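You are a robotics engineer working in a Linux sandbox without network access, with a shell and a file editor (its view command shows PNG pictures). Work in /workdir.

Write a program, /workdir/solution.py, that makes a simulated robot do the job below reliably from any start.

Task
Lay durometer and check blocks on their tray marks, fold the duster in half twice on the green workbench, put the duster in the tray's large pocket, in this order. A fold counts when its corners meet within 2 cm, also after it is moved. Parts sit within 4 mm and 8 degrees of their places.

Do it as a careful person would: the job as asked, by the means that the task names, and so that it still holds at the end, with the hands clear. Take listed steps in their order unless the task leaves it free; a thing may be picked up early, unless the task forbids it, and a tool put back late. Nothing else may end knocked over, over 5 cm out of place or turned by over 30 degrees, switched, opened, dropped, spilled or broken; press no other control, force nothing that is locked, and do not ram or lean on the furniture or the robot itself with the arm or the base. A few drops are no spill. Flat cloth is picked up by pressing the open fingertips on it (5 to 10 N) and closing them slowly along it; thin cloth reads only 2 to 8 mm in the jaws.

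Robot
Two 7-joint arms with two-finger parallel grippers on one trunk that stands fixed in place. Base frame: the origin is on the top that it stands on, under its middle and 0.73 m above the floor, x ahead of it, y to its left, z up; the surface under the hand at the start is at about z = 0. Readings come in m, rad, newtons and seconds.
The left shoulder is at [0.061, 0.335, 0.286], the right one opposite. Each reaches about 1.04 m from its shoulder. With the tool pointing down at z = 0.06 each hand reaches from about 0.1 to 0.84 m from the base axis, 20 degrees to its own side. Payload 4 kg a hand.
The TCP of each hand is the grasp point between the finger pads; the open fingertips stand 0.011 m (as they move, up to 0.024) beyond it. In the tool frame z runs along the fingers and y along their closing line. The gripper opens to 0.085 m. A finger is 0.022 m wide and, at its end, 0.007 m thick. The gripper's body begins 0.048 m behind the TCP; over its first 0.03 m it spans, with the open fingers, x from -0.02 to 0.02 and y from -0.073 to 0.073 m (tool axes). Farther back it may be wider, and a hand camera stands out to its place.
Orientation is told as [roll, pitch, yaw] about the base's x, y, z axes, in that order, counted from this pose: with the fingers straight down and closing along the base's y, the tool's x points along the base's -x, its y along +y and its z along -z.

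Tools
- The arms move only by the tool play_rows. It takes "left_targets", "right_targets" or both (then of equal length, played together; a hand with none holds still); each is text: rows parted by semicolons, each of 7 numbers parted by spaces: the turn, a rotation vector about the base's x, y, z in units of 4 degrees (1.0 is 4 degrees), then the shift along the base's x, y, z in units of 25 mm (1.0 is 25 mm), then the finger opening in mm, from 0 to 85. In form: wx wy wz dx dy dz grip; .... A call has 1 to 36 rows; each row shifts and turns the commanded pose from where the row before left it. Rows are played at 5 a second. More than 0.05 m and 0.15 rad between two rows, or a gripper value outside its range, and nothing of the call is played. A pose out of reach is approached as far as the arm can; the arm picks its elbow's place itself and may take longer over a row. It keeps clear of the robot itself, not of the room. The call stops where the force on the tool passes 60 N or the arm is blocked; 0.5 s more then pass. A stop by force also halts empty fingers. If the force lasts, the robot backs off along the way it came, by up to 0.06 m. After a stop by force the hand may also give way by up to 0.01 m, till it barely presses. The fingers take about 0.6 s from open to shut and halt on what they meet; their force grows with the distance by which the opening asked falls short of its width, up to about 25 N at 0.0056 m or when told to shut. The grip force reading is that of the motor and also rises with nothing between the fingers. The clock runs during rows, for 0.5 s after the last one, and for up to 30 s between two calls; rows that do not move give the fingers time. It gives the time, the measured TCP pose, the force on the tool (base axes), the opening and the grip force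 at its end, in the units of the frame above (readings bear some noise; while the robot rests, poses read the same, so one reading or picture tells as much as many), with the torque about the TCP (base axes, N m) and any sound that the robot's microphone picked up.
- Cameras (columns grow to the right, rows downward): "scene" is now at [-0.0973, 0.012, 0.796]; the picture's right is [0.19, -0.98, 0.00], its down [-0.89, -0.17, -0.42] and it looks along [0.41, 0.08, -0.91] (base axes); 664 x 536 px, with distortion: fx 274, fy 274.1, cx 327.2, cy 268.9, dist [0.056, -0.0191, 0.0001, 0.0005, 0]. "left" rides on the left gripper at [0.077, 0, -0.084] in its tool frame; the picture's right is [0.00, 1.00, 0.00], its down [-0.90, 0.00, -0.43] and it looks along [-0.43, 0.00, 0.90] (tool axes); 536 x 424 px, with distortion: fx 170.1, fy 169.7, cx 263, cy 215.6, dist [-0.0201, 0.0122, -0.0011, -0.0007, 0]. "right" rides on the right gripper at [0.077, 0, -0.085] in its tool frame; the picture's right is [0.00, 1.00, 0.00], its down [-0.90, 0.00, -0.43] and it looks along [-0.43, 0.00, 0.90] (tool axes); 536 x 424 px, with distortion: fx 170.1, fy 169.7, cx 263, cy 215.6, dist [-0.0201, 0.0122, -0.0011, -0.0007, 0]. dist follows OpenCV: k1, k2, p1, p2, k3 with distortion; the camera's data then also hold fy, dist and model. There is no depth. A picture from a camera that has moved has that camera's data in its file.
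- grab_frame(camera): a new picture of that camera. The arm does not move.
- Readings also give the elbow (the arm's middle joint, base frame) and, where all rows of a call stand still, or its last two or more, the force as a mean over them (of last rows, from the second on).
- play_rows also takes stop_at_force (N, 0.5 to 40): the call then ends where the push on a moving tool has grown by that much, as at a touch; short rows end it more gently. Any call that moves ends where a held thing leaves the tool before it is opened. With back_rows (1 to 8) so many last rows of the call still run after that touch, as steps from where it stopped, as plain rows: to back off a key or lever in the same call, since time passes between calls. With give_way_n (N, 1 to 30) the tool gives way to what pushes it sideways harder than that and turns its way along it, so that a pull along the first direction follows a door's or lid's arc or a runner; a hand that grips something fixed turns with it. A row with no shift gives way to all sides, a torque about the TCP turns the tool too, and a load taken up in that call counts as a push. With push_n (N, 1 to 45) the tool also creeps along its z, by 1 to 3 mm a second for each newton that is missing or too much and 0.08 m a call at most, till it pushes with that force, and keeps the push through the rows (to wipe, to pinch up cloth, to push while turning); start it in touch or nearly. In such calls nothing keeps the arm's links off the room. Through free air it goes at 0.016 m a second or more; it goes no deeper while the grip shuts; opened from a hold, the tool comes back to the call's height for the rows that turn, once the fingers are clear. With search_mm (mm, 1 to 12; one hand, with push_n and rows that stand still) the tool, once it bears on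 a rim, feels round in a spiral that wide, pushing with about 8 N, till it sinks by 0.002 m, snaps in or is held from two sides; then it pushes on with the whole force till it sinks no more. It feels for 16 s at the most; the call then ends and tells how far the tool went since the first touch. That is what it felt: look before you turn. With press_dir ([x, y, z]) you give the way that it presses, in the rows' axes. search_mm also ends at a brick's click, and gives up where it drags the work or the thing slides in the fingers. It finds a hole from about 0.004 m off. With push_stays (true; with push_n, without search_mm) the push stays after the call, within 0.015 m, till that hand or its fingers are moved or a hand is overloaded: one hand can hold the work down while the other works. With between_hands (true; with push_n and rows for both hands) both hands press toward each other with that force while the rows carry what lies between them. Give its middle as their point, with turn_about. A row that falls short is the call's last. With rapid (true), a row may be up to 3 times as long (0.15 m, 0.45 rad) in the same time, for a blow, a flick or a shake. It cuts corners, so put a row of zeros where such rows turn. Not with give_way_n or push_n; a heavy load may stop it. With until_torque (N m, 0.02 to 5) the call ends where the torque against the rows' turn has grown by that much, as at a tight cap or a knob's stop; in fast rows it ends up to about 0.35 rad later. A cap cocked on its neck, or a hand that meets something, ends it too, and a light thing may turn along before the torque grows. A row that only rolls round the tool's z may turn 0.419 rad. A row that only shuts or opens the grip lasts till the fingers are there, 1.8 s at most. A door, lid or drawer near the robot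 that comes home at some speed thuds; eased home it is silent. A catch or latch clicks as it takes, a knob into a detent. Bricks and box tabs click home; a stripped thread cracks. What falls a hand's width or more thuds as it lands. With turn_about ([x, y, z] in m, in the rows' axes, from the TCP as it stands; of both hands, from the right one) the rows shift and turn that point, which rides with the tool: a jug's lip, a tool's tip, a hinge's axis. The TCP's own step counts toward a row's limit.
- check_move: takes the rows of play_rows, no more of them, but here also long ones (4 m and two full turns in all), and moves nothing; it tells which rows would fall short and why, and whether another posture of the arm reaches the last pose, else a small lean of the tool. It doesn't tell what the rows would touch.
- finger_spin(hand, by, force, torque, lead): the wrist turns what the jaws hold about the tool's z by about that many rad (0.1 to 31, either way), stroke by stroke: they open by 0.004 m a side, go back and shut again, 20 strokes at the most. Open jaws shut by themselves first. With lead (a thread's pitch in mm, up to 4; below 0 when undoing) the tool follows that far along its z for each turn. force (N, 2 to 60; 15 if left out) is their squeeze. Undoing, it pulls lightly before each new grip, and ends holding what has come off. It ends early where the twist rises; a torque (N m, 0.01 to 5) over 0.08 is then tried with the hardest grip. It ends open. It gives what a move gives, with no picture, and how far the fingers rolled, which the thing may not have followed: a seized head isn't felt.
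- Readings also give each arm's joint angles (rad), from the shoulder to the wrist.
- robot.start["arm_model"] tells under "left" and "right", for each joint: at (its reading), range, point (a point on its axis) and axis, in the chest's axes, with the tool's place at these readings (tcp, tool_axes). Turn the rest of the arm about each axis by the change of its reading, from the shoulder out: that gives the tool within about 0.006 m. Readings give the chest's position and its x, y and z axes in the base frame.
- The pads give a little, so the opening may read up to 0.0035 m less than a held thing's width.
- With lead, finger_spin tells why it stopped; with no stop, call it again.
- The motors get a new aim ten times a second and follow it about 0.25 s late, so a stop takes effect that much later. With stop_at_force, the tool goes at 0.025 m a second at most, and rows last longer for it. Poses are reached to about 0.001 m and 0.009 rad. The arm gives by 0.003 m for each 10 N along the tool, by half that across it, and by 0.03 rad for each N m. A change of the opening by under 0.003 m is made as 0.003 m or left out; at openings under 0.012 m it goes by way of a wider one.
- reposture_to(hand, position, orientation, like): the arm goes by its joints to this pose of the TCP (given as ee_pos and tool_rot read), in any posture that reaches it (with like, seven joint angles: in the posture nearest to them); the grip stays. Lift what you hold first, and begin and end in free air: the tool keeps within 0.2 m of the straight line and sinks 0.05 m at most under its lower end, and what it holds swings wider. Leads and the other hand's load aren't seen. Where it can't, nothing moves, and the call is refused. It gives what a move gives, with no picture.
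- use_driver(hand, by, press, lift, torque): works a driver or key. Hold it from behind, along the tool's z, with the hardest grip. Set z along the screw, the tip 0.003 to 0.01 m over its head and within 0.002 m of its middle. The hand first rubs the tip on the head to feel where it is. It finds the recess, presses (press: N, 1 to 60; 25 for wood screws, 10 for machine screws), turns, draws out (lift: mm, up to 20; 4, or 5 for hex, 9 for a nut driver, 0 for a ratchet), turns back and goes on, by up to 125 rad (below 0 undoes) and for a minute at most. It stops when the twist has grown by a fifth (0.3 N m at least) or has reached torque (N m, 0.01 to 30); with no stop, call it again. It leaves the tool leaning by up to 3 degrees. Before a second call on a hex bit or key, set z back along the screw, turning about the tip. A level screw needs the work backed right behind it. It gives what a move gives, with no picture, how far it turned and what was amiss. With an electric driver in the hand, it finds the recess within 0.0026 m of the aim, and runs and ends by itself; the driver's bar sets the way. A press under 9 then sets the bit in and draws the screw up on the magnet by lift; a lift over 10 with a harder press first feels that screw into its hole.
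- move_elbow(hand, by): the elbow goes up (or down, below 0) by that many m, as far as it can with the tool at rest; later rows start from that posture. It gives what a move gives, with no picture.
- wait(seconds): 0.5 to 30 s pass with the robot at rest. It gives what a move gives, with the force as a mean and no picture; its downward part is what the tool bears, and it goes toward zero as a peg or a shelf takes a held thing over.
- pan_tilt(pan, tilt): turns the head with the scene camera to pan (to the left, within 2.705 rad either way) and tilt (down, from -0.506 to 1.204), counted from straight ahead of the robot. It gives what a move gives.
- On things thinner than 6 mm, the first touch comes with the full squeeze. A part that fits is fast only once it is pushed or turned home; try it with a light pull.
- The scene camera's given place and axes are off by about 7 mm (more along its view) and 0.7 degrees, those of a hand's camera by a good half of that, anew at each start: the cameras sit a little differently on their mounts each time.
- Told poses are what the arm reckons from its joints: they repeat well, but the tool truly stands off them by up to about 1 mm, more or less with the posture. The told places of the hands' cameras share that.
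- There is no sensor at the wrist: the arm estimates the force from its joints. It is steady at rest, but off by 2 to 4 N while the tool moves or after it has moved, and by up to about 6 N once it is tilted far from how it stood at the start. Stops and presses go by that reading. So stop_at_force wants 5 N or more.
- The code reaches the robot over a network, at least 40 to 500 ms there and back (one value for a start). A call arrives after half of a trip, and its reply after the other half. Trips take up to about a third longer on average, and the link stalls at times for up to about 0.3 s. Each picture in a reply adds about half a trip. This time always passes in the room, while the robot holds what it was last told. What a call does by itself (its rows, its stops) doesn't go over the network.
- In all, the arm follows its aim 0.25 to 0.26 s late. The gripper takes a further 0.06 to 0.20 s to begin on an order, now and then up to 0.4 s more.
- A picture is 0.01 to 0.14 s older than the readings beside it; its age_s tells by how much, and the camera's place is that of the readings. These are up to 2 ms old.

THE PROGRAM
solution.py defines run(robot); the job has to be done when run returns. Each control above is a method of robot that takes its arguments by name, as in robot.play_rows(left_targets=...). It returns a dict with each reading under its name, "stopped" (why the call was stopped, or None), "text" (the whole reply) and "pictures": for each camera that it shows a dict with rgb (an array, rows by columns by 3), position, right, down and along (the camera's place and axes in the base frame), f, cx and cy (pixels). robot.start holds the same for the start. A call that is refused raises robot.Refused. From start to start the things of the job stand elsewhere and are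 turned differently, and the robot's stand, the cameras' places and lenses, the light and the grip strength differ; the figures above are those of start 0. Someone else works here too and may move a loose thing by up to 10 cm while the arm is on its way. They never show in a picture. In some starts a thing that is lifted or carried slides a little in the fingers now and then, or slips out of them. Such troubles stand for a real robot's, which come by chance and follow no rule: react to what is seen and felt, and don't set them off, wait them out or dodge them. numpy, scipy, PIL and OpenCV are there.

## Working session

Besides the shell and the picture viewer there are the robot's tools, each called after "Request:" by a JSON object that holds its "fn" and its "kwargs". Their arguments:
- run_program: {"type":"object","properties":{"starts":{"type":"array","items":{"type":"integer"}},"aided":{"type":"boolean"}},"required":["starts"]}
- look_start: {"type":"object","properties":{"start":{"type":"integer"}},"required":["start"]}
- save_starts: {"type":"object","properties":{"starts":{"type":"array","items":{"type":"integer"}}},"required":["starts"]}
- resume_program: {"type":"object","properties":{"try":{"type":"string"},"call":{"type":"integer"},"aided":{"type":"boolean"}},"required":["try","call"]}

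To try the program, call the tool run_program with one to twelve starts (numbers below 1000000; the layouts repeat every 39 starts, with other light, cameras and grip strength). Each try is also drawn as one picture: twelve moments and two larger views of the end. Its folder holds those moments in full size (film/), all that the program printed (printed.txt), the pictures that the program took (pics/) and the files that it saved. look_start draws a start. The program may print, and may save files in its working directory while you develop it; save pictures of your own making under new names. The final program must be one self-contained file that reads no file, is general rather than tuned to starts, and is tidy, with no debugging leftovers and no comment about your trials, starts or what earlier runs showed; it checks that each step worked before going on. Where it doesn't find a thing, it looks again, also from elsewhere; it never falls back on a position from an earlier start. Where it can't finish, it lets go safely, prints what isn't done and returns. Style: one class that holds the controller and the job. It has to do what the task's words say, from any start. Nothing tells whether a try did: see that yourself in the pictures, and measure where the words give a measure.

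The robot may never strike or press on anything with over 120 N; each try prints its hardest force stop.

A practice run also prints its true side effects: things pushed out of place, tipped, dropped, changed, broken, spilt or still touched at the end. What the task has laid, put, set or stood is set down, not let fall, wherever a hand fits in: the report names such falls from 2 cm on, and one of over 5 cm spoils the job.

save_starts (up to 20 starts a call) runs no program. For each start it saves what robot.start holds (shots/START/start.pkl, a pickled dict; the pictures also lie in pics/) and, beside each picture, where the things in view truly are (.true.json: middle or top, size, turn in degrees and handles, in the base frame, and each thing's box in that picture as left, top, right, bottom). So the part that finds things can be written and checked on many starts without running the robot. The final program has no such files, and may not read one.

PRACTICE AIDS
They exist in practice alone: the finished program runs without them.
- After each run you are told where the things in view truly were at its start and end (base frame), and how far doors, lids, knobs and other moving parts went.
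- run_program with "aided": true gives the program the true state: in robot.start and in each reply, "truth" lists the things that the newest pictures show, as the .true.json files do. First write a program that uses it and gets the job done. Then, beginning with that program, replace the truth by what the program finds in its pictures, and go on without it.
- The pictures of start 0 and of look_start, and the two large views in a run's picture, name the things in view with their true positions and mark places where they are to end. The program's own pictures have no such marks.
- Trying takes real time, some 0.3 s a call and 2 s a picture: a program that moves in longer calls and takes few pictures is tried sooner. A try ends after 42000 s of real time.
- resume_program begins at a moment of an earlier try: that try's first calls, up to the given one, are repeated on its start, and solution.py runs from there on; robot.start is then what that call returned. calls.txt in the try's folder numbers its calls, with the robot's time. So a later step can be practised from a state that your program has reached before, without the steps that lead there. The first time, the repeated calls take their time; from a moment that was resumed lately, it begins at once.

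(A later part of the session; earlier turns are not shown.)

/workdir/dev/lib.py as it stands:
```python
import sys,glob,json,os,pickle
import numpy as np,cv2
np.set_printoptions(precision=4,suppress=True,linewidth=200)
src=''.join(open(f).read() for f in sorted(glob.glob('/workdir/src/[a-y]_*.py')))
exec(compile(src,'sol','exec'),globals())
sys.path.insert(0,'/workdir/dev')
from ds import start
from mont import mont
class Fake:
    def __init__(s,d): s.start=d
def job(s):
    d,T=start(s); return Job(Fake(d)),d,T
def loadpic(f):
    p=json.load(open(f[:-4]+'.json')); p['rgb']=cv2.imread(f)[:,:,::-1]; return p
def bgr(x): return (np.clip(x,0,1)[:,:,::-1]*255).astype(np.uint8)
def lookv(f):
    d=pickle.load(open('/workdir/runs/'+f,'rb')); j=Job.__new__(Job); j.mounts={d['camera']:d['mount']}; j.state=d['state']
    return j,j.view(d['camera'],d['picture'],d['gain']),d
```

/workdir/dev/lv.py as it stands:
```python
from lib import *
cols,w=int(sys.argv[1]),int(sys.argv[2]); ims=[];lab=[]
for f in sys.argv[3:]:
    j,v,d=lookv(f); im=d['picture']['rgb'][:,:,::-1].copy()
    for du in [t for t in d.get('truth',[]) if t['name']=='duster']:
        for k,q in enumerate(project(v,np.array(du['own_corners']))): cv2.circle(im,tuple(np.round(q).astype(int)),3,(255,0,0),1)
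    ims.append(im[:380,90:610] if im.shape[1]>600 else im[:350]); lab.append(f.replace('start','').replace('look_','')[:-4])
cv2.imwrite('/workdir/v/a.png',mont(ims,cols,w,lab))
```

```bash
cd /workdir; for d in runs/041*; do echo == $d; cut -c1-260 $d/log.txt; done
```

```text
== runs/041_start0
4 whole_outline [] -> edge area 0.26 box [[0.4161, -0.0604] [0.0988, 0.0939] 0.6660] view1 (507 -83 21) (476 27 1) (422 -5 33) (398 -152 1) open 0.25 top 0.055
16 gather [{r:Pi(356 -81 y5.01 w50)} {r:-0.0012}] -> None l(420 439 219) w85.1 F[0, -1, 1] r(357 -81 25) w3.5 F[0, -1, 6]
25 whole_outline [] -> edge area 0.38 box [[0.3714, -0.3136] [0.1109, 0.1413] -0.6974] view2 (276 -245 1) (378 -126 1) (352 -243 28) (309 -412 14) open 0.35 top 0.083
29 examine [{l:C(380 -136 in-94 a0 b0)}] -> {l:C(376 -126 in-84 a64 b10)} view3 (276 -245 1) (378 -126 1) (352 -243 28) (309 -412 14) open 0.35 top 0.083
35 gather [{l:Pi(382 -176 y3.24 w44)} {l:-0.0014}] -> None l(382 -175 25) w1.9 F[-1, 1, 2] r(360 -400 74) w2.4 F[0, -2, 1]
44 tauten [0.3052] -> 0.2994 l(300 52 363) w1.9 F[0, -4, 0] r(300 -253 364) w2.4 F[0, 2, 0]
55 spread [{r:Pi(566 -245 y4.48 w50)}] -> None l(567 45 44) w1.9 F[-2, 0, 1] r(566 -246 78) w49.9 F[1, -2, -1]
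56 whole_outline [] -> edge area 0.48 box [[0.5649, -0.1287] [0.1482, 0.1308] 0.7542] view4 (426 -135 1) (566 51 13) (648 -162 -130) (504 -246 4) open 0.52 top 0.04
59 examine [{r:C(401 -130 in0 a0 b0)}] -> {r:C(398 -108 in-14 a115 b7)} view5 (426 -135 1) (566 51 13) (648 -162 -130) (504 -246 4) open 0.51 top 0.04
64 gather [{r:Pi(446 -120 y4.47 w44)} {r:-0.0010}] -> None l(567 45 44) w1.9 F[-1, 0, 1] r(447 -120 25) w1.9 F[-1, 0, 4]
71 tauten [0.3000] -> 0.2091 l(439 107 394) w1.9 F[0, -2, 1] r(440 -108 393) w1.9 F[-2, 2, 1]
82 spread [{l:Pi(250 106 y3.93 w44) r:Pi(250 -105 y5.50 w44)}] -> None l(233 124 78) w43.5 F[-2, 1, 0] r(233 -122 77) w44.5 F[0, 0, 0]
reposture right [-0.621, 0.648, -1.321, 1.742, 0.651, 1.285, 1.452] [0.023, 0.309, -0.229, 1.761, 0.077, 1.086, 2.026] 3.700000000000003
88 whole_outline [] -> edge area 0.84 box [[0.3715, -0.0251] [0.1684, 0.1606] -0.0312] view6 (295 -78 1) (211 138 1) (537 138 1) (526 -184 27) open 0.82 top 0.038
93 examine [{l:C(545 130 in-138 a0 b0) r:C(535 -191 in135 a0 b0)}] -> {l:C(534 138 in-135 a87 b2) r:C(524 -182 in123 a73 b9)} view8 (295 -78 1) (211 138 1) (537 138 1) (526 -184 27) open 0.82 top 0.038
97 examine [{l:C(208 141 in-45 a0 b0) r:C(198 -180 in42 a0 b0)}] SETBACK its corner is not where it was seen
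Traceback (most recent call last):
  File "solution.py", line 1203, in guarded
    try: f(j)
         ~^^^
  File "solution.py", line 1220, in everything
    unfold(j)
    ~~~~~~^^^
  File "solution.py", line 1215, in unfold
    j.examine({'left': G[0], 'right': G[3]}); j.examine({'left': G[1], 'right': G[2]})
                                              ~~~~~~~~~^^^^^^^^^^^^^^^^^^^^^^^^^^^^^^^
  File "solution.py", line 1177, in g
    try: r = f(j, *a, **k)
             ~^^^^^^^^^^^^
  File "solution.py", line 986, in examine
    raise Setback("its corner is not where it was seen")
<run_path>.Setback: its corner is not where it was seen

done 96.7 992.7606203556061
== runs/041_start2
5 whole_outline [] -> edge area 0.26 box [[0.3147, 0.0329] [0.1113, 0.091] -0.3985] view1 (427 15 16) (369 114 1) (335 111 22) (277 -44 1) open 0.27 top 0.066
17 gather [{r:Pi(236 18 y5.01 w50)} {r:-0.0013}] -> None l(420 440 220) w85.1 F[0, 0, 0] r(238 18 25) w1.9 F[2, 3, 3]
26 whole_outline [] -> edge area 0.29 box [[0.3468, -0.2807] [0.0682, 0.1683] -0.2360] view2 (407 -213 16) (407 -111 1) (347 -316 9) (361 -349 4) open 0.28 top 0.069
31 examine [{l:C(392 -118 in-97 a0 b0)}] -> {l:C(410 -113 in-91 a98 b1)} view3 (407 -213 16) (407 -111 1) (347 -316 9) (361 -349 4) open 0.28 top 0.069
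37 gather [{l:Pi(408 -163 y3.12 w44)} {l:-0.0009}] -> None l(409 -162 26) w1.9 F[0, 2, 4] r(360 -400 74) w1.9 F[0, -1, 0]
46 tauten [0.3228] -> 0.3171 l(299 61 362) w1.9 F[0, -3, -1] r(300 -262 364) w1.9 F[1, 4, -1]
57 spread [{r:Pi(516 -254 y4.48 w50)}] -> None l(516 54 44) w1.9 F[0, -1, 0] r(514 -254 78) w49.6 F[2, 1, 0]
58 whole_outline [] -> edge area 0.36 box [[0.4917, -0.1034] [0.0822, 0.1677] -0.0119] view4 (430 -76 1) (513 62 12) (547 -153 1) (537 -222 2) open 0.37 top 0.032
61 examine [{r:C(410 -70 in0 a0 b0)}] -> {r:C(426 -69 in13 a160 b56)} view5 (430 -76 1) (513 62 12) (547 -153 1) (537 -222 2) open 0.37 top 0.032
67 gather [{r:Pi(475 -58 y4.93 w44)} {r:-0.0002}] -> None l(516 54 44) w1.9 F[0, 0, 0] r(475 -58 26) w1.9 F[-1, 0, 6]
  SHORT t 69.9 None []
    left miss [-0.005 -0.014  0.003 -0.025 -0.035 -0.001] aim [ 0.44   0.1    0.394  3.927 -0.    -0.   ] [0.688, 0.307, 0.199, 1.206, -0.089, 1.618, -1.265]
    right miss [-0.002  0.012  0.001  0.009  0.021 -0.006] aim [ 0.44  -0.1    0.394  5.498  0.    -0.   ] [0.113, 0.393, -0.726, 1.182, 0.248, 1.637, 1.587]
72 tauten [0.3000] -> 0.1685 l(434 86 399) w1.6 F[0, -8, -2] r(436 -88 396) w1.9 F[1, 8, -1]
83 spread [{l:Pi(248 85 y3.93 w44) r:Pi(248 -84 y5.50 w44)}] -> None l(232 101 80) w44.2 F[0, 0, -1] r(230 -103 77) w44.5 F[2, 0, 0]
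86 whole_outline [] -> edge area 0.49 box [[0.3321, -0.0507] [0.1733, 0.1018] -0.1974] view6 (510 2 16) (190 67 1) (343 -77 9) (534 -85 1) open 0.52 top 0.033
96 examine [{l:C(522 15 in-161 a0 b0) r:C(482 -184 in138 a0 b0)}] -> {l:C(507 0 in-128 a153 b63) r:C(531 -85 in177 a95 b19)} view10 (510 2 16) (190 67 1) (343 -77 9) (534 -85 1) open 0.52 top 0.033
99 examine [{l:C(182 83 in-42 a0 b0) r:C(142 -117 in19 a0 b0)}] SETBACK its corner is not where it was seen
Traceback (most recent call last):
  File "solution.py", line 1203, in guarded
    try: f(j)
         ~^^^
  File "solution.py", line 1220, in everything
    unfold(j)
    ~~~~~~^^^
  File "solution.py", line 1215, in unfold
    j.examine({'left': G[0], 'right': G[3]}); j.examine({'left': G[1], 'right': G[2]})
                                              ~~~~~~~~~^^^^^^^^^^^^^^^^^^^^^^^^^^^^^^^
  File "solution.py", line 1177, in g
    try: r = f(j, *a, **k)
             ~^^^^^^^^^^^^
  File "solution.py", line 986, in examine
    raise Setback("its corner is not where it was seen")
<run_path>.Setback: its corner is not where it was seen

done 99.3 951.7253754138947
== runs/041_start9
4 whole_outline [] -> edge area 0.30 box [[0.2675, 0.0225] [0.1008, 0.1029] 0.7854] view1 (351 -32 28) (296 82 1) (253 142 6) (263 -67 1) open 0.3 top 0.066
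14 gather [{r:Pi(197 -0 y5.01 w50)} {r:-0.0011}] -> None l(419 439 220) w85.3 F[0, 0, 0] r(198 1 26) w3.6 F[1, -1, 7]
23 whole_outline [] -> edge area 0.27 box [[0.3745, -0.3092] [0.0708, 0.1416] -0.2510] view2 (445 -201 12) (349 -161 9) (385 -254 28) (324 -357 6) open 0.25 top 0.07
27 examine [{l:C(365 -160 in-91 a0 b0)}] -> {l:C(352 -163 in-79 a72 b15)} view3 (445 -201 13) (351 -162 6) (385 -255 28) (324 -356 6) open 0.25 top 0.07
33 gather [{l:Pi(362 -212 y3.33 w44)} {l:0.0009}] -> None l(363 -212 27) w31.6 F[-1, 0, 5] r(360 -398 73) w2.0 F[-1, 0, 0]
41 tauten [0.2669] SETBACK it is not in the fingers
Traceback (most recent call last):
  File "solution.py", line 1203, in guarded
    try: f(j)
         ~^^^
  File "solution.py", line 1220, in everything
    unfold(j)
    ~~~~~~^^^
  File "solution.py", line 1211, in unfold
    j.trail(j.whole_outline()); j.drape(); j.take_apex(); j.lay_flat()
                                ~~~~~~~^^
  File "solution.py", line 1092, in drape
    span = self.tauten(span + 0.08)
  File "solution.py", line 1177, in g
    try: r = f(j, *a, **k)
             ~^^^^^^^^^^^^
  File "solution.py", line 1059, in tauten
    self.check_cloth(*HANDS)
    ~~~~~~~~~~~~~~~~^^^^^^^^
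  File "solution.py", line 1018, in check_cloth
    raise Setback("it is not in the fingers")
<run_path>.Setback: it is not in the fingers

done 40.7 437.5782904624939
```

```bash
cd /workdir/dev; python3 lv.py 4 480 041_start0/look_00{1,2,4,6}.pkl 041_start2/look_00{1,2,4,6}.pkl 041_start9/look_00{1,2,3}.pkl
```

```text
(no output)
```

View /workdir/v/a.png

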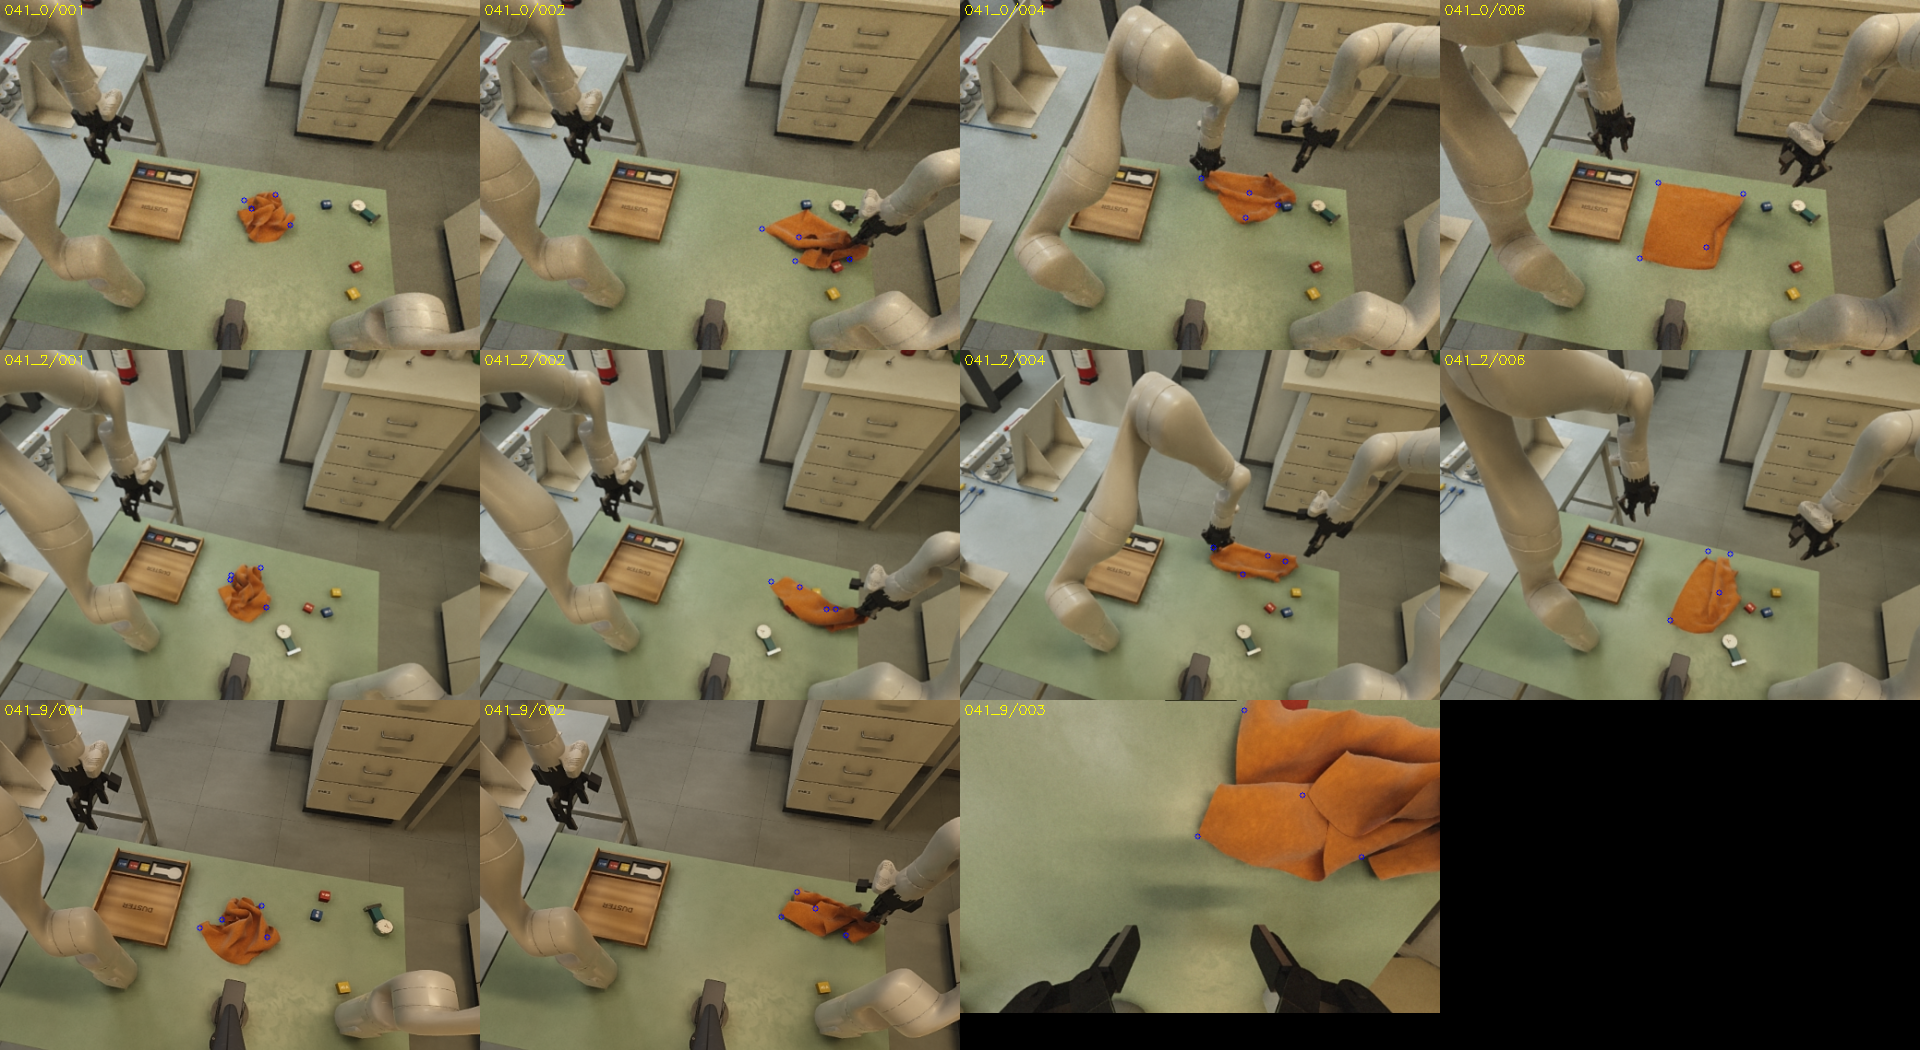

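```bash
cd /workdir/dev; python3 lv.py 4 480 041_start0/look_0{03,05,07,08,09,10}.pkl 041_start2/look_0{03,05,07,08,11,12}.pkl
```

```text
(no output)
```

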